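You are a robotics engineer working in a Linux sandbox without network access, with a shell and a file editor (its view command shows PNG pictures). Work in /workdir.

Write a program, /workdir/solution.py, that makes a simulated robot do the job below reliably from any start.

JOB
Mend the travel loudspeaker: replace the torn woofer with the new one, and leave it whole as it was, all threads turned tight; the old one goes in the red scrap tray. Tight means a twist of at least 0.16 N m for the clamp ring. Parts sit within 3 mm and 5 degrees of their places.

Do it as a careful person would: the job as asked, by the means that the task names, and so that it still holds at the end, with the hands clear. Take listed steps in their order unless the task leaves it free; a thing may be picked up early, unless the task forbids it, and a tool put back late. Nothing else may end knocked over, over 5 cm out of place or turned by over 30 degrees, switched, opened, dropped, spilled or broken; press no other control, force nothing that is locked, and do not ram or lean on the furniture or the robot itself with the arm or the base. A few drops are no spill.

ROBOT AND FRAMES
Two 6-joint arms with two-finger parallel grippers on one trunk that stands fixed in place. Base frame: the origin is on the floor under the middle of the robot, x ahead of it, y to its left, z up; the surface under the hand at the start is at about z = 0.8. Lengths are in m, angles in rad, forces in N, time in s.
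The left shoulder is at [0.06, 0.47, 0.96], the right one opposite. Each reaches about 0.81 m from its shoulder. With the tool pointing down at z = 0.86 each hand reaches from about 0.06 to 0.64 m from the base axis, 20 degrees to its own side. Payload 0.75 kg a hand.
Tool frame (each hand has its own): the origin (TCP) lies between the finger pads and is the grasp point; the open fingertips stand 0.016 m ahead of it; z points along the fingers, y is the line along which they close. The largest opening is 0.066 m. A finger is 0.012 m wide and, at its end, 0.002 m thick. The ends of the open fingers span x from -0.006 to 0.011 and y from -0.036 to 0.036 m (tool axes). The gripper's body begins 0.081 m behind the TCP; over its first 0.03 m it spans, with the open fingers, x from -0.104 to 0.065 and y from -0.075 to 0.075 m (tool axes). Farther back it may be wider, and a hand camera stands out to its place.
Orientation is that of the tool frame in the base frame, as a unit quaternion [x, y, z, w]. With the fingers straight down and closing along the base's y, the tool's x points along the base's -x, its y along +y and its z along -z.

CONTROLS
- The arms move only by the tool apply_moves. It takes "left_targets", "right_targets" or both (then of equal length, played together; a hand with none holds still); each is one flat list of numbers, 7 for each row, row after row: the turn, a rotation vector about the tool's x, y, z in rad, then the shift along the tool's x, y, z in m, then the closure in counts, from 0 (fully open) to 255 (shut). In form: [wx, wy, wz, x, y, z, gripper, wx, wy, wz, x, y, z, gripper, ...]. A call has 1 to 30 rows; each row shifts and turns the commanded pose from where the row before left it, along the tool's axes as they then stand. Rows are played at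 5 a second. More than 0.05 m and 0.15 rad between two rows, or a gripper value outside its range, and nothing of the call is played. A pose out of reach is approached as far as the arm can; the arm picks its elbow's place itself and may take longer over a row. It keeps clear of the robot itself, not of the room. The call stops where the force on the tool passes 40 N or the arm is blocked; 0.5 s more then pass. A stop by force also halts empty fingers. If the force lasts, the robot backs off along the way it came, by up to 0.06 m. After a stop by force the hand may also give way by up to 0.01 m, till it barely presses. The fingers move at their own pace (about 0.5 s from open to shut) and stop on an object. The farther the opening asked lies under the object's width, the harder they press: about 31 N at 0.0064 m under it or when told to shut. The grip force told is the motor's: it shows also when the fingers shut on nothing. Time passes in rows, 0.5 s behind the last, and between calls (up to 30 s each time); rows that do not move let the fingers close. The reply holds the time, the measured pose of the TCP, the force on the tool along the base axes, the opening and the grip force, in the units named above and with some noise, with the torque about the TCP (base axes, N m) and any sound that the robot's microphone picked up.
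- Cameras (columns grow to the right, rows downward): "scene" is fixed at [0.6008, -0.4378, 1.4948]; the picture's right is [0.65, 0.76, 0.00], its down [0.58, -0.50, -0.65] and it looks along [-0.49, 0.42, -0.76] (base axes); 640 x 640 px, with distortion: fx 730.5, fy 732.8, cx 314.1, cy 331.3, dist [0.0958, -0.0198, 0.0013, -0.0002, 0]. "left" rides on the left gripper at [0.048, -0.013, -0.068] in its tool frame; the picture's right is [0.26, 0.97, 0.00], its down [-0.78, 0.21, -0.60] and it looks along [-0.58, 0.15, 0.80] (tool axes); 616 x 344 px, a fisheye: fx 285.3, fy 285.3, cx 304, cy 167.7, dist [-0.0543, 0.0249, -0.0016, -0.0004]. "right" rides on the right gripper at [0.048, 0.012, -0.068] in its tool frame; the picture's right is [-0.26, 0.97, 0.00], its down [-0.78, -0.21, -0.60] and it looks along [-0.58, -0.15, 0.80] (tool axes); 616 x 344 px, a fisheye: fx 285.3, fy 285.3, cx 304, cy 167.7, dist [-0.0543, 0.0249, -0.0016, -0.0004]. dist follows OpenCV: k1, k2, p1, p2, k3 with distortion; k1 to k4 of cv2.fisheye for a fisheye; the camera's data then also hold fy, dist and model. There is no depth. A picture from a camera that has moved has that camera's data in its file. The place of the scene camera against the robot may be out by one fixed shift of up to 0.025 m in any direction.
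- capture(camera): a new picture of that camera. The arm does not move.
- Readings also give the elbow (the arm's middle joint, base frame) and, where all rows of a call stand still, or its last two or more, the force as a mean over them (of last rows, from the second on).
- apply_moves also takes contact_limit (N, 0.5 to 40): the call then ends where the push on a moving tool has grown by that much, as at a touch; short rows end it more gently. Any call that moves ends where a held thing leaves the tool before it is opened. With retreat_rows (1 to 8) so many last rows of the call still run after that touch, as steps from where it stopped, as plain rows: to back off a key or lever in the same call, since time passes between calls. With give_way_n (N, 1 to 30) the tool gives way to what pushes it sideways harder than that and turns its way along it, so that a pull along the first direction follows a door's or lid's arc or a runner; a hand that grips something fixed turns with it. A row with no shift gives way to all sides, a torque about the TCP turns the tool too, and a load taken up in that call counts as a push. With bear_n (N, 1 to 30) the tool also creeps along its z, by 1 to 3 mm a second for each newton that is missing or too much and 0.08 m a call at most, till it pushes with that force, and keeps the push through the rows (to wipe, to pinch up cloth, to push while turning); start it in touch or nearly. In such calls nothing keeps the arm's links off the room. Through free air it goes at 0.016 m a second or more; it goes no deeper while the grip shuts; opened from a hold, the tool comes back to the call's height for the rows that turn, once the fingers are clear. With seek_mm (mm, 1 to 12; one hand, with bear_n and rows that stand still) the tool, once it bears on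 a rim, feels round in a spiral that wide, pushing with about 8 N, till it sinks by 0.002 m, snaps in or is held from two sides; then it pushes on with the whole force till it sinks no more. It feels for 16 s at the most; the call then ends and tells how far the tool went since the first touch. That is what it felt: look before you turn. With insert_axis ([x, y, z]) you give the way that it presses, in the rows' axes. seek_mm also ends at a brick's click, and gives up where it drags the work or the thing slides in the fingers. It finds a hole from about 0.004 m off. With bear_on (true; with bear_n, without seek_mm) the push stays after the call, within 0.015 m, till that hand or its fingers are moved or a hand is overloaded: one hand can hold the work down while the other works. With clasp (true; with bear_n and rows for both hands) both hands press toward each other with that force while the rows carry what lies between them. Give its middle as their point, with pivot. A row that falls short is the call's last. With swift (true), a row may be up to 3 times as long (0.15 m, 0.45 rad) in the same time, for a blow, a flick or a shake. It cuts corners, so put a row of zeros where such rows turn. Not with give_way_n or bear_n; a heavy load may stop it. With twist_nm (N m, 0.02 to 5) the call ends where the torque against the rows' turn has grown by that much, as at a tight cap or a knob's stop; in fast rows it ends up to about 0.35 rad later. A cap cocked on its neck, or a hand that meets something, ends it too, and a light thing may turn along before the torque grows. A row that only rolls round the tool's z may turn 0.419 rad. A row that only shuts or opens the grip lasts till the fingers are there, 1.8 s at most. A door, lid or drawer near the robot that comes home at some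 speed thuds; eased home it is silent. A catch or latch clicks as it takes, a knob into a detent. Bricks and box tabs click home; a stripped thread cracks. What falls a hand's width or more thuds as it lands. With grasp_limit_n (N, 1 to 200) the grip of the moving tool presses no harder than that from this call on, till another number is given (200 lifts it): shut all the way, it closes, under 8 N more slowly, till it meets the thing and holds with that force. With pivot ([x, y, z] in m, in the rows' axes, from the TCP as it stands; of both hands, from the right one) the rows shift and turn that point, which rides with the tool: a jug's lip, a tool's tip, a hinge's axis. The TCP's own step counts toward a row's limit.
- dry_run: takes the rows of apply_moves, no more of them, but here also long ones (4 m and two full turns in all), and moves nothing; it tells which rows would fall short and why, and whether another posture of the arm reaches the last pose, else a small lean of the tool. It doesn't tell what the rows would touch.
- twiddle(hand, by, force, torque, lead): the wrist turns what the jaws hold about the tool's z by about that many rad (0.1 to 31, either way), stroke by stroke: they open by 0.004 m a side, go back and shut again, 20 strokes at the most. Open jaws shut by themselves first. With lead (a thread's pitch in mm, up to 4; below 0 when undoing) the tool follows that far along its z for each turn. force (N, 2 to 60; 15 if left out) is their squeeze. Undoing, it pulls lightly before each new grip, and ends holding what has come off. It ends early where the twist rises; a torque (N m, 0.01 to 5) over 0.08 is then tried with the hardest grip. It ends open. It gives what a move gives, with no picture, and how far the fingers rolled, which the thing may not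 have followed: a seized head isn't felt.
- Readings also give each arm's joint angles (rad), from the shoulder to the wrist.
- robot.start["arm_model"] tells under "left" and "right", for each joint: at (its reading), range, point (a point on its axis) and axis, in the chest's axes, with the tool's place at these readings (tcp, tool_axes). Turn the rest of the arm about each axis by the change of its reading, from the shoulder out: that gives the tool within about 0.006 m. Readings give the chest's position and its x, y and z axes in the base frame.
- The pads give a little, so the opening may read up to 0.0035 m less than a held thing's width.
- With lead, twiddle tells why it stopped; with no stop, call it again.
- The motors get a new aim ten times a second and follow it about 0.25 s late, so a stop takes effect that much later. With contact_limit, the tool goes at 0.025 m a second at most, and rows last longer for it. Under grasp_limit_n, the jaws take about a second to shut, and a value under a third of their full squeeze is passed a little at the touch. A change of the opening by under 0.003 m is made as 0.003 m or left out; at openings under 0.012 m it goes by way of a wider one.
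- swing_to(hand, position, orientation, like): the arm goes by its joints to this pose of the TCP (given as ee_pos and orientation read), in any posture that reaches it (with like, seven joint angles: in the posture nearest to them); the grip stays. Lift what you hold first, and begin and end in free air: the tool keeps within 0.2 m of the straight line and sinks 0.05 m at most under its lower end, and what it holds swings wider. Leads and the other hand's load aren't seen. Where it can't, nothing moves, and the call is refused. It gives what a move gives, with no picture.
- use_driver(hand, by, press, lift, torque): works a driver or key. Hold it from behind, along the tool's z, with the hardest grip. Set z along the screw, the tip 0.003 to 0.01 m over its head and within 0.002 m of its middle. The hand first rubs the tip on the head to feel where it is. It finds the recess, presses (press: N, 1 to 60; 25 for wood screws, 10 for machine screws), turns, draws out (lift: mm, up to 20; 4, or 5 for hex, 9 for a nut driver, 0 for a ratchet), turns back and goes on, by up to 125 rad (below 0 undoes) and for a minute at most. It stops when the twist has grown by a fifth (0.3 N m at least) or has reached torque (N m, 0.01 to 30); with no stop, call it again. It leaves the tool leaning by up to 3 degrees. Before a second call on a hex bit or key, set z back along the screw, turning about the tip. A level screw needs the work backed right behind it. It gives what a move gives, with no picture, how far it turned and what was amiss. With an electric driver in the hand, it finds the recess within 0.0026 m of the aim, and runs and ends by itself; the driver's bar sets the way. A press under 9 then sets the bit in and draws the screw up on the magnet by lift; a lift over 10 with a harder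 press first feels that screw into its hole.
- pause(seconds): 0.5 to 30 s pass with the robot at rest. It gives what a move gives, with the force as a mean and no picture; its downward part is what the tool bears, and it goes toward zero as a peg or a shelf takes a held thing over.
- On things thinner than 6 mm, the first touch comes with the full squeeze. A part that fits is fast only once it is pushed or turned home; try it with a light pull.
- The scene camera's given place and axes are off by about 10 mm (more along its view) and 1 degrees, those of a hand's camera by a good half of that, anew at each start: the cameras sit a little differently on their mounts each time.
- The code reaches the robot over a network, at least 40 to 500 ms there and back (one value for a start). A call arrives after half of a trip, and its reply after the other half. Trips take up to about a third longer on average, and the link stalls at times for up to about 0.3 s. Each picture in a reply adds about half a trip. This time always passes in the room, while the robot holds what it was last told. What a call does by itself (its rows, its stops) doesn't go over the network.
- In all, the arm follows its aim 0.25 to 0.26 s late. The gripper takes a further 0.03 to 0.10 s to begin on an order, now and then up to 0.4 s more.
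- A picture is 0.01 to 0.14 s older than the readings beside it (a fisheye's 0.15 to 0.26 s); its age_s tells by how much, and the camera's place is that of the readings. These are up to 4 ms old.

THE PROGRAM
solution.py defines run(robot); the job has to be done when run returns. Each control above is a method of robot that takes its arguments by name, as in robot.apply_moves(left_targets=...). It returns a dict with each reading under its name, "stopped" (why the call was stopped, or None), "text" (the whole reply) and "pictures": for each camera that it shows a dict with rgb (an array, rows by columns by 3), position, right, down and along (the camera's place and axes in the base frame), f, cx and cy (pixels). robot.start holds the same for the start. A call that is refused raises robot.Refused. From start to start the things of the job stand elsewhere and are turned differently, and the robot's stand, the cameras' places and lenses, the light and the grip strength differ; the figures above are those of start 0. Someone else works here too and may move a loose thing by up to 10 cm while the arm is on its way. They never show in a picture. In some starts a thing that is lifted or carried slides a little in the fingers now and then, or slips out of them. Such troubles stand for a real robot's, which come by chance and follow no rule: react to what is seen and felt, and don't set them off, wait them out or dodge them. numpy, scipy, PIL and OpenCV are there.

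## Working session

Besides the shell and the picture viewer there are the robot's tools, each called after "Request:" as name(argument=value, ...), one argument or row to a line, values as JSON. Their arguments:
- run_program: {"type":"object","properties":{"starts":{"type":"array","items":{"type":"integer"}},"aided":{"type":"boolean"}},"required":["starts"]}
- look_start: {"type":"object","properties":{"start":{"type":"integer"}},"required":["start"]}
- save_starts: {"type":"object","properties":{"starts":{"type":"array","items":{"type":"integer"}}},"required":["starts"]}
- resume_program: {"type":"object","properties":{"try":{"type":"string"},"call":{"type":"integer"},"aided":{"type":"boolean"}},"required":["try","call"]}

Start 0 reads:
t: 0.0
left_ee_pos: [0.29, 0.0056, 1.0639]
left_orientation: [0.001, 1.0, 0.006, -0.004]
left_force: [-0.2, -0.4, -0.3]
left_ft_torque: [-0.02, -0.02, -0.01]
left_grip_width: 0.0659
left_finger_force: 0.0
left_joint angles: [1.11, 0.754, 0.0, 0.386, 0.003, 2.018, 1.108]
left_elbow: [0.171, 0.2469, 1.1381]
right_ee_pos: [0.3279, -0.3547, 1.1366]
right_orientation: [-0.001, 1.0, -0.001, -0.004]
right_force: [-0.2, 0.3, -1.2]
right_ft_torque: [0.01, -0.01, 0.01]
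right_grip_width: 0.0659
right_finger_force: 0.0
right_joint angles: [0.405, -0.19, 0.0, 1.525, 0.003, 1.815, 0.403]
right_elbow: [0.0621, -0.4692, 1.266]
chest position: [0.0001, -0.0, 0.9601]
chest axes: [[1.0, 0.0, 0.0], [0.0, 1.0, 0.0], [0.0, 0.0, 1.0]]
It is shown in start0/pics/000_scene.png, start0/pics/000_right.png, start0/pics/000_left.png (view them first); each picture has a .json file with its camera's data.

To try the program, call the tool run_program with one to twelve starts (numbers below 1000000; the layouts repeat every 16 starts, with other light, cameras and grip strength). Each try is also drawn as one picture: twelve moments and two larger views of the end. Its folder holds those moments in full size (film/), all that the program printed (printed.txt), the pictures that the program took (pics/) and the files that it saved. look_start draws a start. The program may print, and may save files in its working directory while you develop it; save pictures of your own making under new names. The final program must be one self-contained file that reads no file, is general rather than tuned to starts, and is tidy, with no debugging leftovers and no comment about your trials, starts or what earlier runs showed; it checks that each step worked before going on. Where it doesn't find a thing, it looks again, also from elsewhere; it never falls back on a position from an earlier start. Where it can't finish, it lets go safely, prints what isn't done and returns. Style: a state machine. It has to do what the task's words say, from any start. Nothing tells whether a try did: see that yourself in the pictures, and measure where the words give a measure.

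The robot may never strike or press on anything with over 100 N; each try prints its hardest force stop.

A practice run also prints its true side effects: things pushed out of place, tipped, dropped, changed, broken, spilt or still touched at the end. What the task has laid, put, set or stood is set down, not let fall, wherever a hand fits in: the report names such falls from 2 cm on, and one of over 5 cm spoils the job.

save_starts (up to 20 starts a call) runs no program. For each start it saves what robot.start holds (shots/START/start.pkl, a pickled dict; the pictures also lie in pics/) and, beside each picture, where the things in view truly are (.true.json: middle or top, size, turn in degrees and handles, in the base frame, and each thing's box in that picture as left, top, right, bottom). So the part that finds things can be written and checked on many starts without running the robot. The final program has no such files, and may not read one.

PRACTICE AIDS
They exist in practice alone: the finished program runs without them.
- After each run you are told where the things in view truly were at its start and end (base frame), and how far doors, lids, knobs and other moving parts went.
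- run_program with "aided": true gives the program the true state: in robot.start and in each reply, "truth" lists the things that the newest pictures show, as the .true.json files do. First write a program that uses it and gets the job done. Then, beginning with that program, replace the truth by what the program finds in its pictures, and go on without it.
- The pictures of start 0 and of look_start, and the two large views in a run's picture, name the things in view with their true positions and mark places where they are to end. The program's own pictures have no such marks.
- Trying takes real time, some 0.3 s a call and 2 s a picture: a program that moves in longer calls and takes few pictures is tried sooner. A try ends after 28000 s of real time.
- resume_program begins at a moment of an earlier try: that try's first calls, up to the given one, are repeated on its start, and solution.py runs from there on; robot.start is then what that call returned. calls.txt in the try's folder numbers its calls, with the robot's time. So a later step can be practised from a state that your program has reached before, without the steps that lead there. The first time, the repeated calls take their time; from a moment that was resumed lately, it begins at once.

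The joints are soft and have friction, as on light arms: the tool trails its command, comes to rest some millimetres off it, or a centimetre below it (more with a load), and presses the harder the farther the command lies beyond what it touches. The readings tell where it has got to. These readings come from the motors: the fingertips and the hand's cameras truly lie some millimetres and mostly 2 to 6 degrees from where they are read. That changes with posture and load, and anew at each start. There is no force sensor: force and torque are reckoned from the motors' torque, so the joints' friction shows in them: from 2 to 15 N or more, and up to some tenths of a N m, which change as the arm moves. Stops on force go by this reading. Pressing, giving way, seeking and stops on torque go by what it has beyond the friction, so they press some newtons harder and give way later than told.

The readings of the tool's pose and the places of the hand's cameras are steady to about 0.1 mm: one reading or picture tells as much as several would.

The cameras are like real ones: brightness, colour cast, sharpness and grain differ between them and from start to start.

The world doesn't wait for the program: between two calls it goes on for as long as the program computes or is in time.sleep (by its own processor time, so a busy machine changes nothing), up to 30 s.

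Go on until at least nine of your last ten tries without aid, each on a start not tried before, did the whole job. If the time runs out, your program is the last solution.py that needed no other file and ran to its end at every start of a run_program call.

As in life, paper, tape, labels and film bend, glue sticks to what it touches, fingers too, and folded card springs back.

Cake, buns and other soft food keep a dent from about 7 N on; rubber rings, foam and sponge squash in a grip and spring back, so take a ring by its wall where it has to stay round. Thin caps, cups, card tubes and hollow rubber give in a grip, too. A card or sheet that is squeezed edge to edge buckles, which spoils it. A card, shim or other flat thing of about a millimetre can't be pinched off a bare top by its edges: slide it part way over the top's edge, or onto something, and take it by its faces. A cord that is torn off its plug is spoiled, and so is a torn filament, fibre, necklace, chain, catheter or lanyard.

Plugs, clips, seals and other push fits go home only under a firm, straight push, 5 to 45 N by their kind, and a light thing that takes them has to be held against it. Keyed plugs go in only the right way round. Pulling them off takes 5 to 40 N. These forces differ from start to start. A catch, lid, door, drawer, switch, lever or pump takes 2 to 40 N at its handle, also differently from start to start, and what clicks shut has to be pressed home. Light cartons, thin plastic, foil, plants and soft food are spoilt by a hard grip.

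```bash
cd /workdir; ls -laR . | head -50; cat start0/pics/*.json; nproc; free -g; python3 -V; pip list 2>/dev/null
```

```text
.:
total 16
drwxr-xr-x  4 agent agent 4096 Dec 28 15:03 .
drwxr-xr-x 22 root  root  4096 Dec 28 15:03 ..
drwxr-xr-x  2 agent agent 4096 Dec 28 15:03 pics
drwxr-xr-x  3 agent agent 4096 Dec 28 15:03 start0

./pics:
total 8
drwxr-xr-x 2 agent agent 4096 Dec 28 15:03 .
drwxr-xr-x 4 agent agent 4096 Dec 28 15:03 ..

./start0:
total 12
drwxr-xr-x 3 agent agent 4096 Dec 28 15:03 .
drwxr-xr-x 4 agent agent 4096 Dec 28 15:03 ..
drwxr-xr-x 2 agent agent 4096 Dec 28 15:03 pics

./start0/pics:
total 1208
drwxr-xr-x 2 agent agent   4096 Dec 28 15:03 .
drwxr-xr-x 3 agent agent   4096 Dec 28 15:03 ..
-rw-r--r-- 1 agent agent    276 Jan  1  1970 000_left.json
-rw-r--r-- 1 agent agent 290006 Jan  1  1970 000_left.png
-rw-r--r-- 1 agent agent    277 Jan  1  1970 000_right.json
-rw-r--r-- 1 agent agent 295619 Jan  1  1970 000_right.png
-rw-r--r-- 1 agent agent    277 Jan  1  1970 000_scene.json
-rw-r--r-- 1 agent agent 622874 Jan  1  1970 000_scene.png
{"position": [0.2426, -0.0066, 1.131], "right": [-0.2538, 0.9671, 0.0153], "down": [0.7809, 0.1956, 0.5932], "along": [0.5707, 0.1624, -0.8049], "f": 285.3, "cx": 304.0, "cy": 167.7, "fy": 285.3, "dist": [-0.0543, 0.0249, -0.0016, -0.0004], "model": "fisheye", "age_s": 0.225}{"position": [0.2804, -0.3425, 1.205], "right": [0.2546, 0.967, -0.0017], "down": [0.7807, -0.2046, 0.5904], "along": [0.5706, -0.1517, -0.8071], "f": 285.3, "cx": 304.0, "cy": 167.7, "fy": 285.3, "dist": [-0.0543, 0.0249, -0.0016, -0.0004], "model": "fisheye", "age_s": 0.238}{"position": [0.6008, -0.4378, 1.4948], "right": [0.6506, 0.7594, 0.0], "down": [0.5782, -0.4953, -0.6484], "along": [-0.4924, 0.4218, -0.7613], "f": 730.5, "cx": 314.1,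 "cy": 331.3, "fy": 732.8, "dist": [0.0958, -0.0198, 0.0013, -0.0002, 0], "model": "radial", "age_s": 0.037}2
               total        used        free      shared  buff/cache   available
Mem:               3           0           3           0           0           3
Swap:              0           0           0
Python 3.13.15
```

View /workdir/start0/pics/000_scene.png

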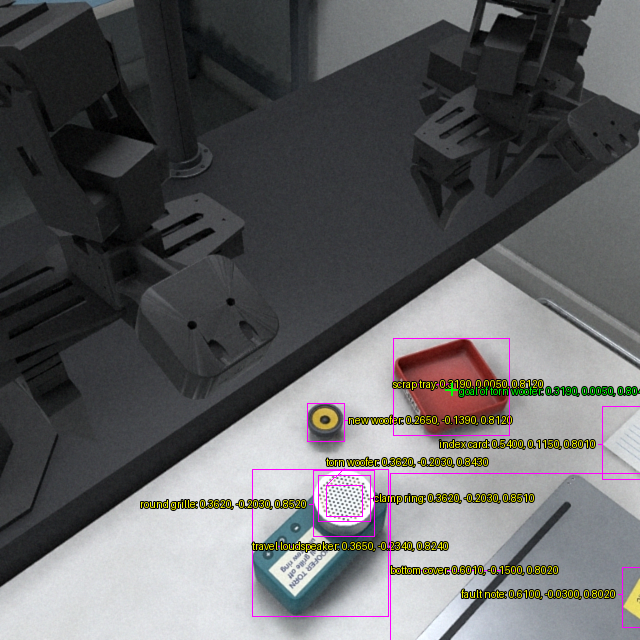

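View /workdir/start0/pics/000_right.png

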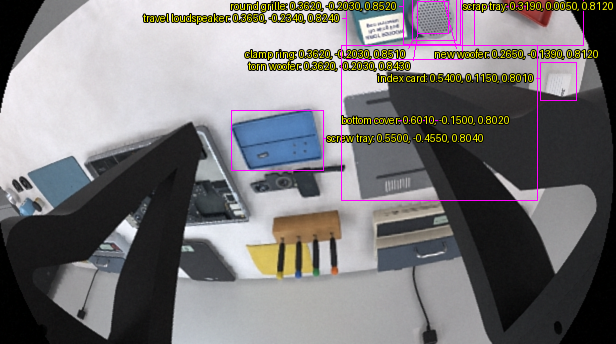

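View /workdir/start0/pics/000_left.png

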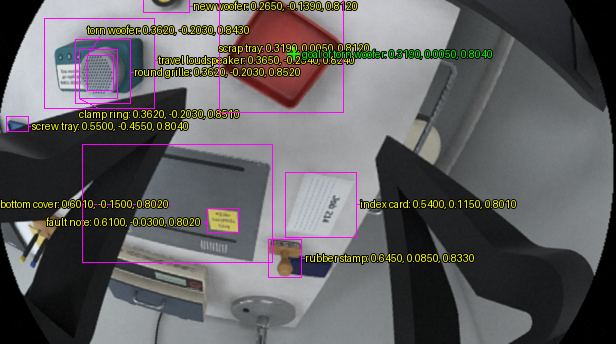

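Request:
save_starts(
  starts=[0,1,2,3,4,5,6,7,8,9,10,11,12,13,14,15],
)

```text
shots/0: start.pkl, pics/000_scene.true.json, pics/000_right.true.json, pics/000_left.true.json
shots/1: start.pkl, pics/000_scene.true.json, pics/000_right.true.json, pics/000_left.true.json
shots/2: start.pkl, pics/000_scene.true.json, pics/000_right.true.json, pics/000_left.true.json
shots/3: start.pkl, pics/000_scene.true.json, pics/000_right.true.json, pics/000_left.true.json
shots/4: start.pkl, pics/000_scene.true.json, pics/000_right.true.json, pics/000_left.true.json
shots/5: start.pkl, pics/000_scene.true.json, pics/000_right.true.json, pics/000_left.true.json
shots/6: start.pkl, pics/000_scene.true.json, pics/000_right.true.json, pics/000_left.true.json
shots/7: start.pkl, pics/000_scene.true.json, pics/000_right.true.json, pics/000_left.true.json
shots/8: start.pkl, pics/000_scene.true.json, pics/000_right.true.json, pics/000_left.true.json
shots/9: start.pkl, pics/000_scene.true.json, pics/000_right.true.json, pics/000_left.true.json
shots/10: start.pkl, pics/000_scene.true.json, pics/000_right.true.json, pics/000_left.true.json
shots/11: start.pkl, pics/000_scene.true.json, pics/000_right.true.json, pics/000_left.true.json
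shots/12: start.pkl, pics/000_scene.true.json, pics/000_right.true.json, pics/000_left.true.json
shots/13: start.pkl, pics/000_scene.true.json, pics/000_right.true.json, pics/000_left.true.json
shots/14: start.pkl, pics/000_scene.true.json, pics/000_right.true.json, pics/000_left.true.json
shots/15: start.pkl, pics/000_scene.true.json, pics/000_right.true.json, pics/000_left.true.json
```

```bash
cd /workdir; ls -R shots | head -40; cat shots/0/pics/*scene*.true.json; python3 -c "import cv2, scipy, numpy; print(cv2.__version__, scipy.__version__, numpy.__version__)"; python3 -c "import matplotlib; print(matplotlib.__version__)"
```

```text
shots:
0
1
10
11
12
13
14
15
2
3
4
5
6
7
8
9

shots/0:
pics
start.pkl

shots/0/pics:
000_left.json
000_left.png
000_left.true.json
000_right.json
000_right.png
000_right.true.json
000_scene.json
000_scene.png
000_scene.true.json

shots/1:
pics
start.pkl

shots/1/pics:
000_left.json
000_left.png
{"time_s": 0.0, "things": [{"name": "travel loudspeaker", "centre": [0.365, -0.234, 0.824], "size": [0.132, 0.062, 0.048], "yaw": -85.0, "tilt": 0, "foot_top_z": [0.8, 0.848], "box": [252, 469, 388, 616]}, {"name": "new woofer", "centre": [0.265, -0.139, 0.812], "size": [0.04, 0.04, 0.025], "yaw": -158.0, "tilt": 0, "foot_top_z": [0.8, 0.825], "box": [307, 403, 344, 441]}, {"name": "clamp ring", "centre": [0.362, -0.203, 0.851], "size": [0.051, 0.05, 0.016], "yaw": -85.0, "tilt": 0, "foot_top_z": [0.843, 0.859], "box": [318, 475, 370, 521]}, {"name": "round grille", "centre": [0.362, -0.203, 0.852], "size": [0.058, 0.058, 0.021], "yaw": -85.0, "tilt": 0, "foot_top_z": [0.842, 0.863], "box": [313, 470, 374, 536]}, {"name": "torn woofer", "centre": [0.362, -0.203, 0.843], "size": [0.04, 0.04, 0.025], "yaw": -85.0, "tilt": 0, "foot_top_z": [0.831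, 0.856], "box": [326, 485, 362, 516]}, {"name": "red scrap tray", "top": [0.319, 0.005, 0.804], "size": [0.094, 0.094], "yaw": -20.0}, {"name": "scrap tray", "centre": [0.319, 0.005, 0.812], "size": [0.1, 0.1, 0.024], "yaw": -20.0, "tilt": 0, "foot_top_z": [0.8, 0.824], "box": [393, 338, 509, 435]}, {"name": "index card", "centre": [0.54, 0.115, 0.801], "size": [0.127, 0.076, 0.002], "yaw": 0.0, "tilt": 0, "foot_top_z": [0.799, 0.803], "box": [602, 406, 648, 479]}, {"name": "screw tray", "centre": [0.55, -0.455, 0.804], "size": [0.14, 0.1, 0.009], "yaw": -90.0, "tilt": 0, "foot_top_z": [0.8, 0.809]}, {"name": "fault note", "centre": [0.61, -0.03, 0.802], "size": [0.05, 0.05, 0.0], "yaw": -82.0, "tilt": 0, "foot_top_z": [0.802, 0.802], "box": [622, 567, 651, 627]}, {"name": "rubber stamp", "centre": [0.645, 0.085, 0.833], "size": [0.056, 0.027, 0.066], "yaw": -90.0, "tilt": 0, "foot_top_z": [0.8, 0.866]}, {"name": "bottom cover", "centre": [0.601, -0.15, 0.802], "size": [0.362, 0.239, 0.003], "yaw": -88.0, "tilt": 0, "foot_top_z": [0.8, 0.803], "box": [390, 473, 653, 671]}]}4.12.0 1.16.1 2.3.5Traceback (most recent call last):
  File "<string>", line 1, in <module>
    import matplotlib; print(matplotlib.__version__)
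    ^^^^^^^^^^^^^^^^^
ModuleNotFoundError: No module named 'matplotlib'
```

```bash
cd /workdir; cat > /tmp/a.py <<'E'
import json,pickle,numpy as np,cv2
for s in range(16):
    d={}
    for c in ['scene','left','right']:
        for t in json.load(open(f'shots/{s}/pics/000_{c}.true.json'))['things']:
            d.setdefault(t['name'],t)
    print(s, [k for k in d])
    for k in d:
        if any(w in k for w in ['speaker','woofer','ring','grille','scrap']):
            t=d[k]; print('   ',k,t.get('centre',t.get('top')),t['size'],t['yaw'],t.get('foot_top_z'))
    st=pickle.load(open(f'shots/{s}/start.pkl','rb'))
    print('   ',st['left_ee_pos'],st['right_ee_pos'],st['pictures']['scene']['position'])
st=pickle.load(open('shots/0/start.pkl','rb'))
for k,v in st.items():
    if k!='pictures': print(k,v)
print({k:v for k,v in st['pictures']['left'].items() if k!='rgb'})
ims=[cv2.resize(cv2.imread(f'shots/{s}/pics/000_scene.png'),(480,480),interpolation=cv2.INTER_AREA) for s in range(16)]
cv2.imwrite('/tmp/m.png',np.vstack([np.hstack(ims[i*4:i*4+4]) for i in range(4)]))
E
python3 /tmp/a.py
```

```text
0 ['travel loudspeaker', 'new woofer', 'clamp ring', 'round grille', 'torn woofer', 'red scrap tray', 'scrap tray', 'index card', 'screw tray', 'fault note', 'rubber stamp', 'bottom cover']
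    travel loudspeaker [0.365, -0.234, 0.824] [0.132, 0.062, 0.048] -85.0 [0.8, 0.848]
    new woofer [0.265, -0.139, 0.812] [0.04, 0.04, 0.025] -158.0 [0.8, 0.825]
    clamp ring [0.362, -0.203, 0.851] [0.051, 0.05, 0.016] -85.0 [0.843, 0.859]
    round grille [0.362, -0.203, 0.852] [0.058, 0.058, 0.021] -85.0 [0.842, 0.863]
    torn woofer [0.362, -0.203, 0.843] [0.04, 0.04, 0.025] -85.0 [0.831, 0.856]
    red scrap tray [0.319, 0.005, 0.804] [0.094, 0.094] -20.0 None
    scrap tray [0.319, 0.005, 0.812] [0.1, 0.1, 0.024] -20.0 [0.8, 0.824]
    [0.29, 0.0056, 1.0639] [0.3279, -0.3547, 1.1366] [ 0.6008 -0.4378  1.4948]
1 ['travel loudspeaker', 'new woofer', 'clamp ring', 'round grille', 'torn woofer', 'red scrap tray', 'scrap tray', 'screw tray', 'bottom cover', 'index card', 'right-channel speaker', 'fault note']
    travel loudspeaker [0.316, -0.037, 0.824] [0.132, 0.062, 0.048] -57.0 [0.8, 0.848]
    new woofer [0.266, -0.24, 0.812] [0.04, 0.04, 0.025] 141.0 [0.8, 0.825]
    clamp ring [0.299, -0.011, 0.851] [0.051, 0.05, 0.016] -57.0 [0.843, 0.859]
    round grille [0.299, -0.011, 0.852] [0.058, 0.058, 0.021] -57.0 [0.842, 0.863]
    torn woofer [0.299, -0.011, 0.843] [0.04, 0.04, 0.025] -57.0 [0.831, 0.856]
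    red scrap tray [0.29, 0.14, 0.804] [0.094, 0.094] -87.0 None
    scrap tray [0.29, 0.14, 0.812] [0.1, 0.1, 0.024] -87.0 [0.8, 0.824]
    right-channel speaker [0.652, -0.392, 0.805] [0.188, 0.072, 0.011] -90.0 [0.8, 0.811]
    [0.2759, 0.0899, 1.0928] [0.3541, -0.2225, 1.0772] [ 0.7559 -0.1081  1.4157]
2 ['travel loudspeaker', 'new woofer', 'clamp ring', 'round grille', 'torn woofer', 'red scrap tray', 'scrap tray', 'index card', 'screw tray', 'fault note', 'battery link', 'rubber stamp', 'bottom cover']
    travel loudspeaker [0.403, -0.09, 0.824] [0.132, 0.062, 0.048] -89.0 [0.8, 0.848]
    new woofer [0.324, -0.034, 0.812] [0.04, 0.04, 0.025] -145.0 [0.8, 0.825]
    clamp ring [0.403, -0.059, 0.851] [0.051, 0.05, 0.016] -89.0 [0.843, 0.859]
    round grille [0.403, -0.059, 0.852] [0.058, 0.058, 0.021] -89.0 [0.842, 0.863]
    torn woofer [0.403, -0.059, 0.843] [0.04, 0.04, 0.025] -89.0 [0.831, 0.856]
    red scrap tray [0.32, 0.127, 0.804] [0.094, 0.094] 135.0 None
    scrap tray [0.32, 0.127, 0.812] [0.1, 0.1, 0.024] 135.0 [0.8, 0.824]
    [0.3275, 0.1345, 1.0266] [0.3544, -0.2224, 1.0727] [ 0.6945 -0.3625  1.3817]
3 ['travel loudspeaker', 'new woofer', 'clamp ring', 'round grille', 'torn woofer', 'red scrap tray', 'scrap tray', 'index card', 'bottom cover', 'rubber stamp', 'fault note', 'ink pad', 'screw tray']
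    travel loudspeaker [0.392, 0.09, 0.824] [0.132, 0.062, 0.048] -43.0 [0.8, 0.848]
    new woofer [0.422, -0.028, 0.812] [0.04, 0.04, 0.025] -83.0 [0.8, 0.825]
    clamp ring [0.369, 0.111, 0.851] [0.051, 0.05, 0.016] -43.0 [0.843, 0.859]
    round grille [0.369, 0.111, 0.852] [0.058, 0.058, 0.021] -43.0 [0.842, 0.863]
    torn woofer [0.369, 0.111, 0.843] [0.04, 0.04, 0.025] -43.0 [0.831, 0.856]
    red scrap tray [0.34, 0.24, 0.804] [0.094, 0.094] -87.0 None
    scrap tray [0.34, 0.24, 0.812] [0.1, 0.1, 0.024] -87.0 [0.8, 0.824]
    [0.4371, 0.3692, 1.0621] [0.3543, -0.0165, 1.0258] [ 0.6629 -0.1651  1.5011]
4 ['travel loudspeaker', 'new woofer', 'clamp ring', 'round grille', 'torn woofer', 'red scrap tray', 'scrap tray', 'index card']
    travel loudspeaker [0.527, 0.093, 0.824] [0.132, 0.062, 0.048] -115.0 [0.8, 0.848]
    new woofer [0.39, -0.08, 0.812] [0.04, 0.04, 0.025] -119.0 [0.8, 0.825]
    clamp ring [0.54, 0.121, 0.851] [0.051, 0.05, 0.016] -115.0 [0.843, 0.859]
    round grille [0.54, 0.121, 0.852] [0.058, 0.058, 0.021] -115.0 [0.842, 0.863]
    torn woofer [0.54, 0.121, 0.843] [0.04, 0.04, 0.025] -115.0 [0.831, 0.856]
    red scrap tray [0.44, 0.24, 0.804] [0.094, 0.094] -87.0 None
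    scrap tray [0.44, 0.24, 0.812] [0.1, 0.1, 0.024] -87.0 [0.8, 0.824]
    [0.3562, 0.2205, 1.0736] [0.3442, -0.0844, 1.0256] [0.7049 0.347  1.5624]
5 ['travel loudspeaker', 'new woofer', 'clamp ring', 'round grille', 'torn woofer', 'red scrap tray', 'scrap tray', 'index card', 'rubber stamp', 'fault note', 'ink pad', 'bottom cover']
    travel loudspeaker [0.327, -0.013, 0.824] [0.132, 0.062, 0.048] -65.0 [0.8, 0.848]
    new woofer [0.236, -0.193, 0.812] [0.04, 0.04, 0.025] -7.0 [0.8, 0.825]
    clamp ring [0.314, 0.015, 0.851] [0.051, 0.05, 0.016] -65.0 [0.843, 0.859]
    round grille [0.314, 0.015, 0.852] [0.058, 0.058, 0.021] -65.0 [0.842, 0.863]
    torn woofer [0.314, 0.015, 0.843] [0.04, 0.04, 0.025] -65.0 [0.831, 0.856]
    red scrap tray [0.29, 0.19, 0.804] [0.094, 0.094] -87.0 None
    scrap tray [0.29, 0.19, 0.812] [0.1, 0.1, 0.024] -87.0 [0.8, 0.824]
    [0.3648, 0.2045, 1.0258] [0.2739, -0.0943, 1.0874] [-0.1871  0.4839  1.3613]
6 ['travel loudspeaker', 'new woofer', 'clamp ring', 'round grille', 'torn woofer', 'red scrap tray', 'scrap tray', 'screw tray', 'battery link', 'index card', 'fault note', 'bottom cover', 'right-channel speaker', 'rubber stamp', 'port board', 'five point driver']
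    travel loudspeaker [0.36, -0.162, 0.824] [0.132, 0.062, 0.048] -75.0 [0.8, 0.848]
    new woofer [0.262, -0.066, 0.812] [0.04, 0.04, 0.025] 167.0 [0.8, 0.825]
    clamp ring [0.352, -0.132, 0.851] [0.051, 0.05, 0.016] -75.0 [0.843, 0.859]
    round grille [0.352, -0.132, 0.852] [0.058, 0.058, 0.021] -75.0 [0.842, 0.863]
    torn woofer [0.352, -0.132, 0.843] [0.04, 0.04, 0.025] -75.0 [0.831, 0.856]
    red scrap tray [0.326, 0.034, 0.804] [0.094, 0.094] 96.0 None
    scrap tray [0.326, 0.034, 0.812] [0.1, 0.1, 0.024] 96.0 [0.8, 0.824]
    right-channel speaker [0.652, -0.342, 0.805] [0.188, 0.072, 0.011] -90.0 [0.8, 0.811]
    [0.351, 0.0503, 1.0254] [0.3901, -0.3652, 1.0572] [ 0.6261 -0.1096  1.5704]
7 ['travel loudspeaker', 'new woofer', 'clamp ring', 'round grille', 'torn woofer', 'red scrap tray', 'scrap tray', 'index card', 'fault note', 'bottom cover', 'rubber stamp']
    travel loudspeaker [0.281, -0.079, 0.824] [0.132, 0.062, 0.048] -51.0 [0.8, 0.848]
    new woofer [0.247, -0.197, 0.812] [0.04, 0.04, 0.025] 12.0 [0.8, 0.825]
    clamp ring [0.261, -0.055, 0.851] [0.051, 0.05, 0.016] -51.0 [0.843, 0.859]
    round grille [0.261, -0.055, 0.852] [0.058, 0.058, 0.021] -51.0 [0.842, 0.863]
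    torn woofer [0.262, -0.055, 0.843] [0.04, 0.04, 0.025] -51.0 [0.831, 0.856]
    red scrap tray [0.29, 0.14, 0.804] [0.094, 0.094] -87.0 None
    scrap tray [0.29, 0.14, 0.812] [0.1, 0.1, 0.024] -87.0 [0.8, 0.824]
    [0.2866, 0.0419, 1.047] [0.3071, -0.1771, 1.1066] [0.5671 0.2986 1.4646]
8 ['travel loudspeaker', 'new woofer', 'clamp ring', 'round grille', 'torn woofer', 'red scrap tray', 'scrap tray', 'index card', 'fault note', 'bottom cover']
    travel loudspeaker [0.359, -0.045, 0.824] [0.132, 0.062, 0.048] -19.0 [0.8, 0.848]
    new woofer [0.354, -0.183, 0.812] [0.04, 0.04, 0.025] 61.0 [0.8, 0.825]
    clamp ring [0.33, -0.035, 0.851] [0.051, 0.05, 0.016] -19.0 [0.843, 0.859]
    round grille [0.33, -0.035, 0.852] [0.058, 0.058, 0.021] -19.0 [0.842, 0.863]
    torn woofer [0.33, -0.035, 0.843] [0.04, 0.04, 0.025] -19.0 [0.831, 0.856]
    red scrap tray [0.29, 0.19, 0.804] [0.094, 0.094] -87.0 None
    scrap tray [0.29, 0.19, 0.812] [0.1, 0.1, 0.024] -87.0 [0.8, 0.824]
    [0.2821, 0.0707, 1.0889] [0.2675, -0.1117, 1.0846] [ 0.6633 -0.0723  1.5645]
9 ['travel loudspeaker', 'new woofer', 'clamp ring', 'round grille', 'torn woofer', 'red scrap tray', 'scrap tray', 'index card']
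    travel loudspeaker [0.503, 0.066, 0.824] [0.132, 0.062, 0.048] -94.0 [0.8, 0.848]
    new woofer [0.41, -0.142, 0.812] [0.04, 0.04, 0.025] 23.0 [0.8, 0.825]
    clamp ring [0.505, 0.097, 0.851] [0.051, 0.05, 0.016] -94.0 [0.843, 0.859]
    round grille [0.505, 0.097, 0.852] [0.058, 0.058, 0.021] -94.0 [0.842, 0.863]
    torn woofer [0.505, 0.097, 0.843] [0.04, 0.04, 0.025] -94.0 [0.831, 0.856]
    red scrap tray [0.39, 0.19, 0.804] [0.094, 0.094] -87.0 None
    scrap tray [0.39, 0.19, 0.812] [0.1, 0.1, 0.024] -87.0 [0.8, 0.824]
    [0.3135, 0.1664, 1.0998] [0.2794, -0.0776, 1.0495] [0.306  0.5981 1.3804]
10 ['travel loudspeaker', 'new woofer', 'clamp ring', 'round grille', 'torn woofer', 'red scrap tray', 'scrap tray', 'screw tray', 'battery link', 'index card', 'bottom cover', 'right-channel speaker', 'fault note', 'star driver']
    travel loudspeaker [0.297, -0.164, 0.824] [0.132, 0.062, 0.048] -97.0 [0.8, 0.848]
    new woofer [0.456, -0.228, 0.812] [0.04, 0.04, 0.025] 34.0 [0.8, 0.825]
    clamp ring [0.3, -0.133, 0.851] [0.051, 0.05, 0.016] -97.0 [0.843, 0.859]
    round grille [0.3, -0.133, 0.852] [0.058, 0.058, 0.021] -97.0 [0.842, 0.863]
    torn woofer [0.3, -0.133, 0.843] [0.04, 0.04, 0.025] -97.0 [0.831, 0.856]
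    red scrap tray [0.427, -0.083, 0.804] [0.094, 0.094] 130.0 None
    scrap tray [0.427, -0.083, 0.812] [0.1, 0.1, 0.024] 130.0 [0.8, 0.824]
    right-channel speaker [0.702, -0.492, 0.805] [0.188, 0.072, 0.011] -90.0 [0.8, 0.811]
    [0.2896, -0.0149, 1.0239] [0.4133, -0.376, 1.0531] [7.3020e-01 3.0000e-04 1.4828e+00]
11 ['travel loudspeaker', 'new woofer', 'clamp ring', 'round grille', 'torn woofer', 'red scrap tray', 'scrap tray', 'bottom cover', 'index card', 'screw tray']
    travel loudspeaker [0.324, 0.084, 0.824] [0.132, 0.062, 0.048] -91.0 [0.8, 0.848]
    new woofer [0.441, 0.09, 0.812] [0.04, 0.04, 0.025] 146.0 [0.8, 0.825]
    clamp ring [0.324, 0.115, 0.851] [0.051, 0.05, 0.016] -91.0 [0.843, 0.859]
    round grille [0.324, 0.115, 0.852] [0.058, 0.058, 0.021] -91.0 [0.842, 0.863]
    torn woofer [0.324, 0.115, 0.843] [0.04, 0.04, 0.025] -91.0 [0.831, 0.856]
    red scrap tray [0.34, 0.24, 0.804] [0.094, 0.094] -87.0 None
    scrap tray [0.34, 0.24, 0.812] [0.1, 0.1, 0.024] -87.0 [0.8, 0.824]
    [0.3478, 0.3268, 1.1004] [0.3515, -0.0446, 1.0243] [0.7172 0.415  1.4367]
12 ['travel loudspeaker', 'new woofer', 'clamp ring', 'round grille', 'torn woofer', 'red scrap tray', 'scrap tray', 'index card', 'rubber stamp', 'fault note', 'bottom cover', 'ink pad']
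    travel loudspeaker [0.349, -0.016, 0.824] [0.132, 0.062, 0.048] -83.0 [0.8, 0.848]
    new woofer [0.248, 0.019, 0.812] [0.04, 0.04, 0.025] 157.0 [0.8, 0.825]
    clamp ring [0.345, 0.015, 0.851] [0.051, 0.05, 0.016] -83.0 [0.843, 0.859]
    round grille [0.345, 0.015, 0.852] [0.058, 0.058, 0.021] -83.0 [0.842, 0.863]
    torn woofer [0.345, 0.015, 0.843] [0.04, 0.04, 0.025] -83.0 [0.831, 0.856]
    red scrap tray [0.34, 0.14, 0.804] [0.094, 0.094] -87.0 None
    scrap tray [0.34, 0.14, 0.812] [0.1, 0.1, 0.024] -87.0 [0.8, 0.824]
    [0.3703, 0.1946, 1.0262] [0.3318, -0.1243, 1.0536] [ 0.6725 -0.1095  1.4575]
13 ['travel loudspeaker', 'new woofer', 'clamp ring', 'round grille', 'torn woofer', 'red scrap tray', 'scrap tray']
    travel loudspeaker [0.495, -0.091, 0.824] [0.132, 0.062, 0.048] -46.0 [0.8, 0.848]
    new woofer [0.378, -0.041, 0.812] [0.04, 0.04, 0.025] 29.0 [0.8, 0.825]
    clamp ring [0.474, -0.068, 0.851] [0.051, 0.05, 0.016] -46.0 [0.843, 0.859]
    round grille [0.474, -0.068, 0.852] [0.058, 0.058, 0.021] -46.0 [0.842, 0.863]
    torn woofer [0.474, -0.068, 0.843] [0.04, 0.04, 0.025] -46.0 [0.831, 0.856]
    red scrap tray [0.475, 0.15, 0.804] [0.094, 0.094] 71.0 None
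    scrap tray [0.475, 0.15, 0.812] [0.1, 0.1, 0.024] 71.0 [0.8, 0.824]
    [0.2658, 0.1168, 1.0882] [0.3119, -0.1681, 1.1047] [0.5401 0.6189 1.3423]
14 ['travel loudspeaker', 'new woofer', 'clamp ring', 'round grille', 'torn woofer', 'red scrap tray', 'scrap tray', 'index card', 'fault note', 'rubber stamp', 'bottom cover']
    travel loudspeaker [0.432, 0.021, 0.824] [0.132, 0.062, 0.048] -139.0 [0.8, 0.848]
    new woofer [0.494, -0.107, 0.812] [0.04, 0.04, 0.025] -63.0 [0.8, 0.825]
    clamp ring [0.456, 0.042, 0.851] [0.051, 0.05, 0.016] -139.0 [0.843, 0.859]
    round grille [0.456, 0.042, 0.852] [0.058, 0.058, 0.021] -139.0 [0.842, 0.863]
    torn woofer [0.456, 0.042, 0.843] [0.04, 0.04, 0.025] -139.0 [0.831, 0.856]
    red scrap tray [0.39, 0.24, 0.804] [0.094, 0.094] -87.0 None
    scrap tray [0.39, 0.24, 0.812] [0.1, 0.1, 0.024] -87.0 [0.8, 0.824]
    [0.3686, 0.1974, 1.0263] [0.2771, -0.0863, 1.0636] [ 0.6859 -0.4101  1.4123]
15 ['travel loudspeaker', 'new woofer', 'clamp ring', 'round grille', 'torn woofer', 'red scrap tray', 'screw tray', 'battery link']
    travel loudspeaker [0.357, -0.253, 0.824] [0.132, 0.062, 0.048] -103.0 [0.8, 0.848]
    new woofer [0.253, -0.205, 0.812] [0.04, 0.04, 0.025] 77.0 [0.8, 0.825]
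    clamp ring [0.364, -0.223, 0.851] [0.051, 0.05, 0.016] -103.0 [0.843, 0.859]
    round grille [0.364, -0.223, 0.852] [0.058, 0.058, 0.021] -103.0 [0.842, 0.863]
    torn woofer [0.364, -0.223, 0.843] [0.04, 0.04, 0.025] -103.0 [0.831, 0.856]
    red scrap tray [0.335, 0.01, 0.804] [0.094, 0.094] -33.0 None
    [0.3952, 0.4695, 1.0358] [0.3347, -0.4275, 1.151] [0.7549 0.5372 1.498 ]
stopped None
text t: 0.0
left_ee_pos: [0.29, 0.0056, 1.0639]
left_orientation: [0.001, 1.0, 0.006, -0.004]
left_force: [-0.2, -0.4, -0.3]
left_ft_torque: [-0.02, -0.02, -0.01]
left_grip_width: 0.0659
left_finger_force: 0.0
left_joint angles: [1.11, 0.754, 0.0, 0.386, 0.003, 2.018, 1.108]
left_elbow: [0.171, 0.2469, 1.1381]
right_ee_pos: [0.3279, -0.3547, 1.1366]
right_orientation: [-0.001, 1.0, -0.001, -0.004]
right_force: [-0.2, 0.3, -1.2]
right_ft_torque: [0.01, -0.01, 0.01]
right_grip_width: 0.0659
right_finger_force: 0.0
right_joint angles: [0.405, -0.19, 0.0, 1.525, 0.003, 1.815, 0.403]
right_elbow: [0.0621, -0.4692, 1.266]
chest position: [0.0001, -0.0, 0.9601]
chest axes: [[1.0, 0.0, 0.0], [0.0, 1.0, 0.0], [0.0, 0.0, 1.0]]
t 0.0
left_ee_pos [0.29, 0.0056, 1.0639]
left_orientation [0.001, 1.0, 0.006, -0.004]
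left_force [-0.2, -0.4, -0.3]
left_ft_torque [-0.02, -0.02, -0.01]
left_grip_width 0.0659
left_finger_force 0.0
left_joint angles [1.11, 0.754, 0.0, 0.386, 0.003, 2.018, 1.108]
left_elbow [0.171, 0.2469, 1.1381]
right_ee_pos [0.3279, -0.3547, 1.1366]
right_orientation [-0.001, 1.0, -0.001, -0.004]
right_force [-0.2, 0.3, -1.2]
right_ft_torque [0.01, -0.01, 0.01]
right_grip_width 0.0659
right_finger_force 0.0
right_joint angles [0.405, -0.19, 0.0, 1.525, 0.003, 1.815, 0.403]
right_elbow [0.0621, -0.4692, 1.266]
chest position [0.0001, -0.0, 0.9601]
chest axes [[1.0, 0.0, 0.0], [0.0, 1.0, 0.0], [0.0, 0.0, 1.0]]
arm_model {'left': {'at': [1.11003, 0.75346, 0.00017, 0.38519, 0.00279, 2.01795, 1.10898], 'range': [[-3.05433, 3.05433], [-1.81514, 1.22173], [0.0, 0.0], [0.03491, 3.10669], [-3.05433, 3.05433], [-1.8326, 2.19911], [-3.05433, 3.05433]], 'point': [[0.06, 0.47, -0.048], [0.06, 0.47, 0.0], [0.06, 0.47, 0.0], [0.1706, 0.2472, 0.178], [0.2513, 0.0846, 0.2618], [0.2917, 0.0032, 0.3037], [0.2908, 0.0045, 0.1989]], 'axis': [[0.0, 0.0, -1.0], [0.8957, 0.4446, 0.0], [0.0, 0.0, 0.0], [0.8957, 0.4446, 0.0], [-0.4038, 0.8134, -0.4188], [0.8962, 0.4436, -0.0025], [0.0089, -0.0124, 0.9999]], 'slides': [False, False, False, False, False, False, False], 'tcp': [0.29, 0.0057, 0.1039], 'tool_axes': [[-1.0, 0.0013, 0.0081], [0.0014, 0.9999, 0.0124], [-0.0081, 0.0124, -0.9999]]}, 'right': {'at': [0.40439, -0.19024, 0.0, 1.52455, 0.00262, 1.81567, 0.40247], 'range': [[-3.05433, 3.05433], [-1.81514, 1.22173], [0.0, 0.0], [0.03491, 3.10669], [-3.05433, 3.05433], [-1.8326, 2.19911], [-3.05433, 3.05433]], 'point': [[0.06, -0.47, -0.0481], [0.06, -0.47, 0.0], [0.06, -0.47, 0.0], [0.0616, -0.4693, 0.3058], [0.2403, -0.3928, 0.3527], [0.3297, -0.3546, 0.3761], [0.3288, -0.3547, 0.2714]], 'axis':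 [[0.0, 0.0, 1.0], [-0.3935, 0.9193, 0.0], [0.0, 0.0, 0.0], [-0.3935, 0.9193, 0.0], [0.8937, 0.3825, 0.2343], [-0.3941, 0.9191, 0.0026], [-0.0088, -0.0009, -1.0]], 'slides': [False, False, False, False, False, False, False], 'tcp': [0.328, -0.3547, 0.1764], 'tool_axes': [[-1.0, -0.0018, 0.008], [-0.0018, 1.0, -0.0009], [-0.008, -0.0009, -1.0]]}}
{'position': array([ 0.2426, -0.0066,  1.131 ]), 'right': array([-0.2538,  0.9671,  0.0153]), 'down': array([0.7809, 0.1956, 0.5932]), 'along': array([ 0.5707,  0.1624, -0.8049]), 'f': 285.3, 'cx': 304.0, 'cy': 167.7, 'fy': 285.3, 'dist': array([-0.0543,  0.0249, -0.0016, -0.0004]), 'model': 'fisheye', 'age_s': 0.225}
```

View /tmp/m.png

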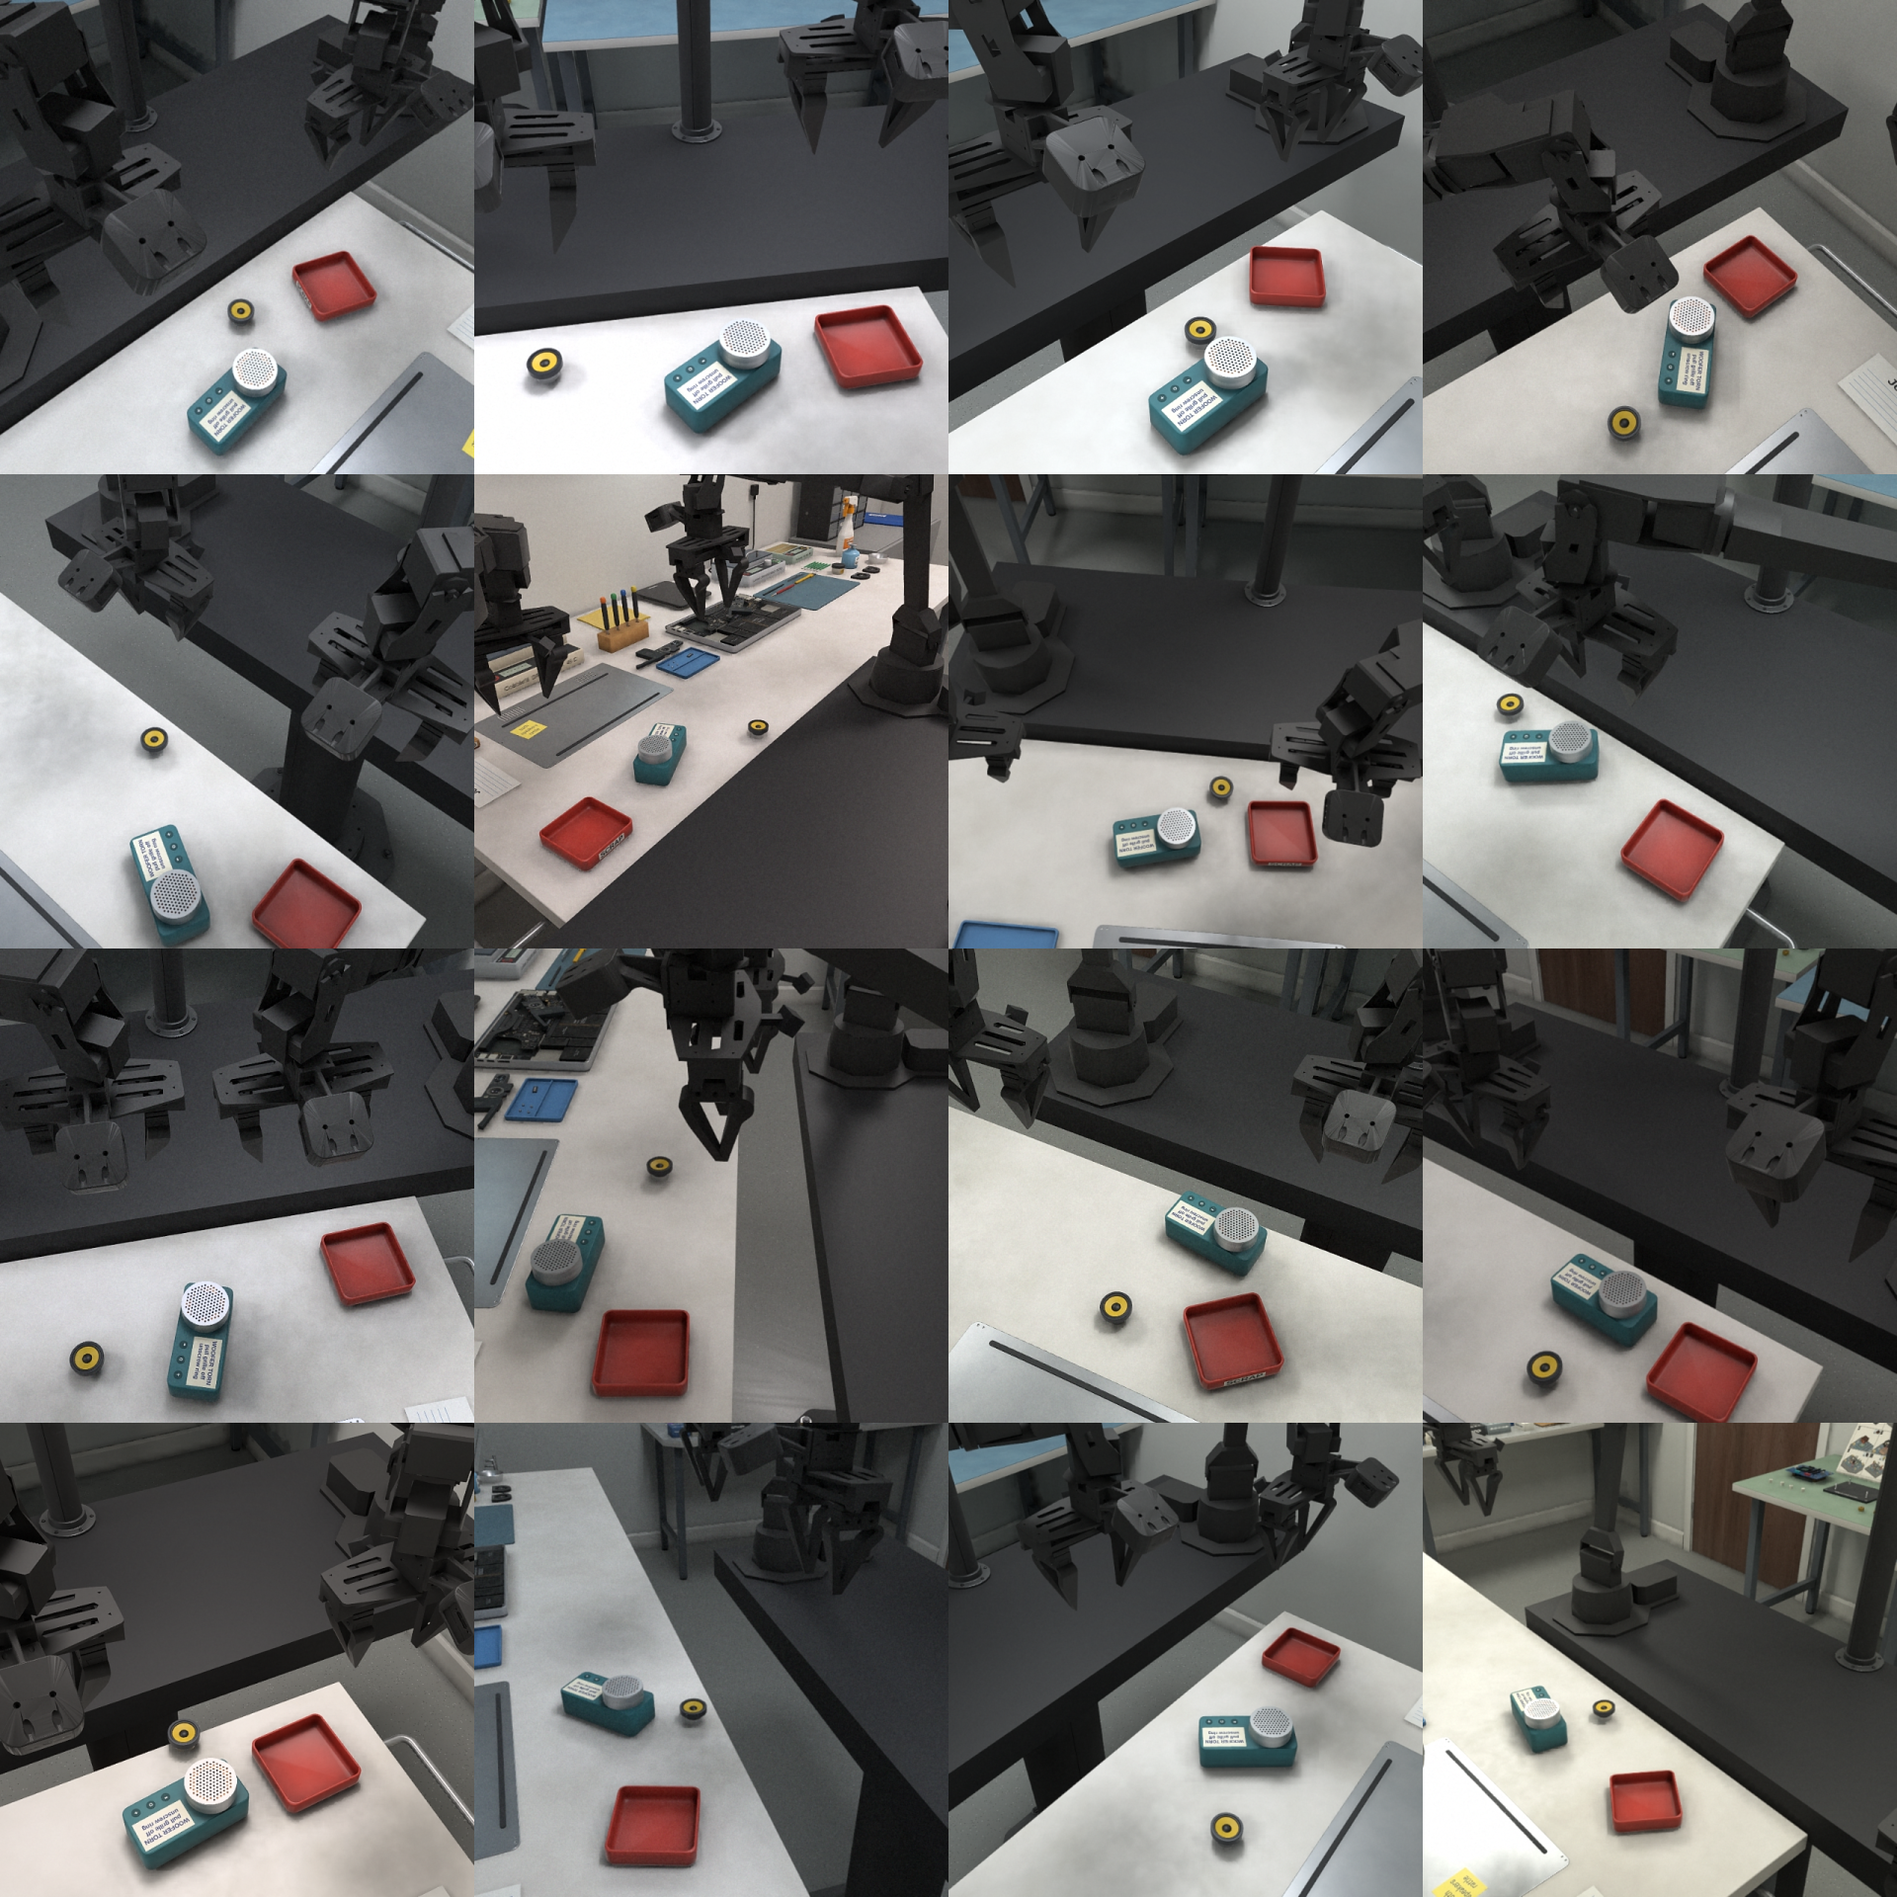

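```bash
cd /workdir; cat > /tmp/a.py <<'E'
import json,pickle,numpy as np,cv2
out=[]
for s in [1,2,5,9,12,13]:
    im=cv2.imread(f'shots/{s}/pics/000_scene.png')
    d={t['name']:t for t in json.load(open(f'shots/{s}/pics/000_scene.true.json'))['things']}
    row=[]
    for n,r in [('travel loudspeaker',100),('new woofer',40)]:
        b=d[n]['box'];c=((b[0]+b[2])/2,(b[1]+b[3])/2)
        p=cv2.getRectSubPix(im,(2*r,2*r),c)
        row.append(cv2.resize(p,(400,400),interpolation=cv2.INTER_CUBIC))
    out.append(np.hstack(row))
cv2.imwrite('/tmp/m.png',np.vstack([np.hstack(out[i*2:i*2+2]) for i in range(3)]))
g=lambda im:(255*(im/255.)**0.5).astype(np.uint8)
a=cv2.resize(g(cv2.imread('shots/5/pics/000_scene.png')[0:220,190:410]),(660,660),interpolation=cv2.INTER_CUBIC)
b=cv2.resize(g(cv2.imread('shots/9/pics/000_scene.png')[0:400,70:470]),(660,660),interpolation=cv2.INTER_CUBIC)
cv2.imwrite('/tmp/m2.png',np.hstack([a,b]))
ims=[cv2.imread(f'shots/{s}/pics/000_{c}.png') for s in [1,2,3,12] for c in ['left','right']]
cv2.imwrite('/tmp/m3.png',np.vstack([np.hstack(ims[i*2:i*2+2]) for i in range(4)]))
E
python3 /tmp/a.py
```

```text
(no output)
```

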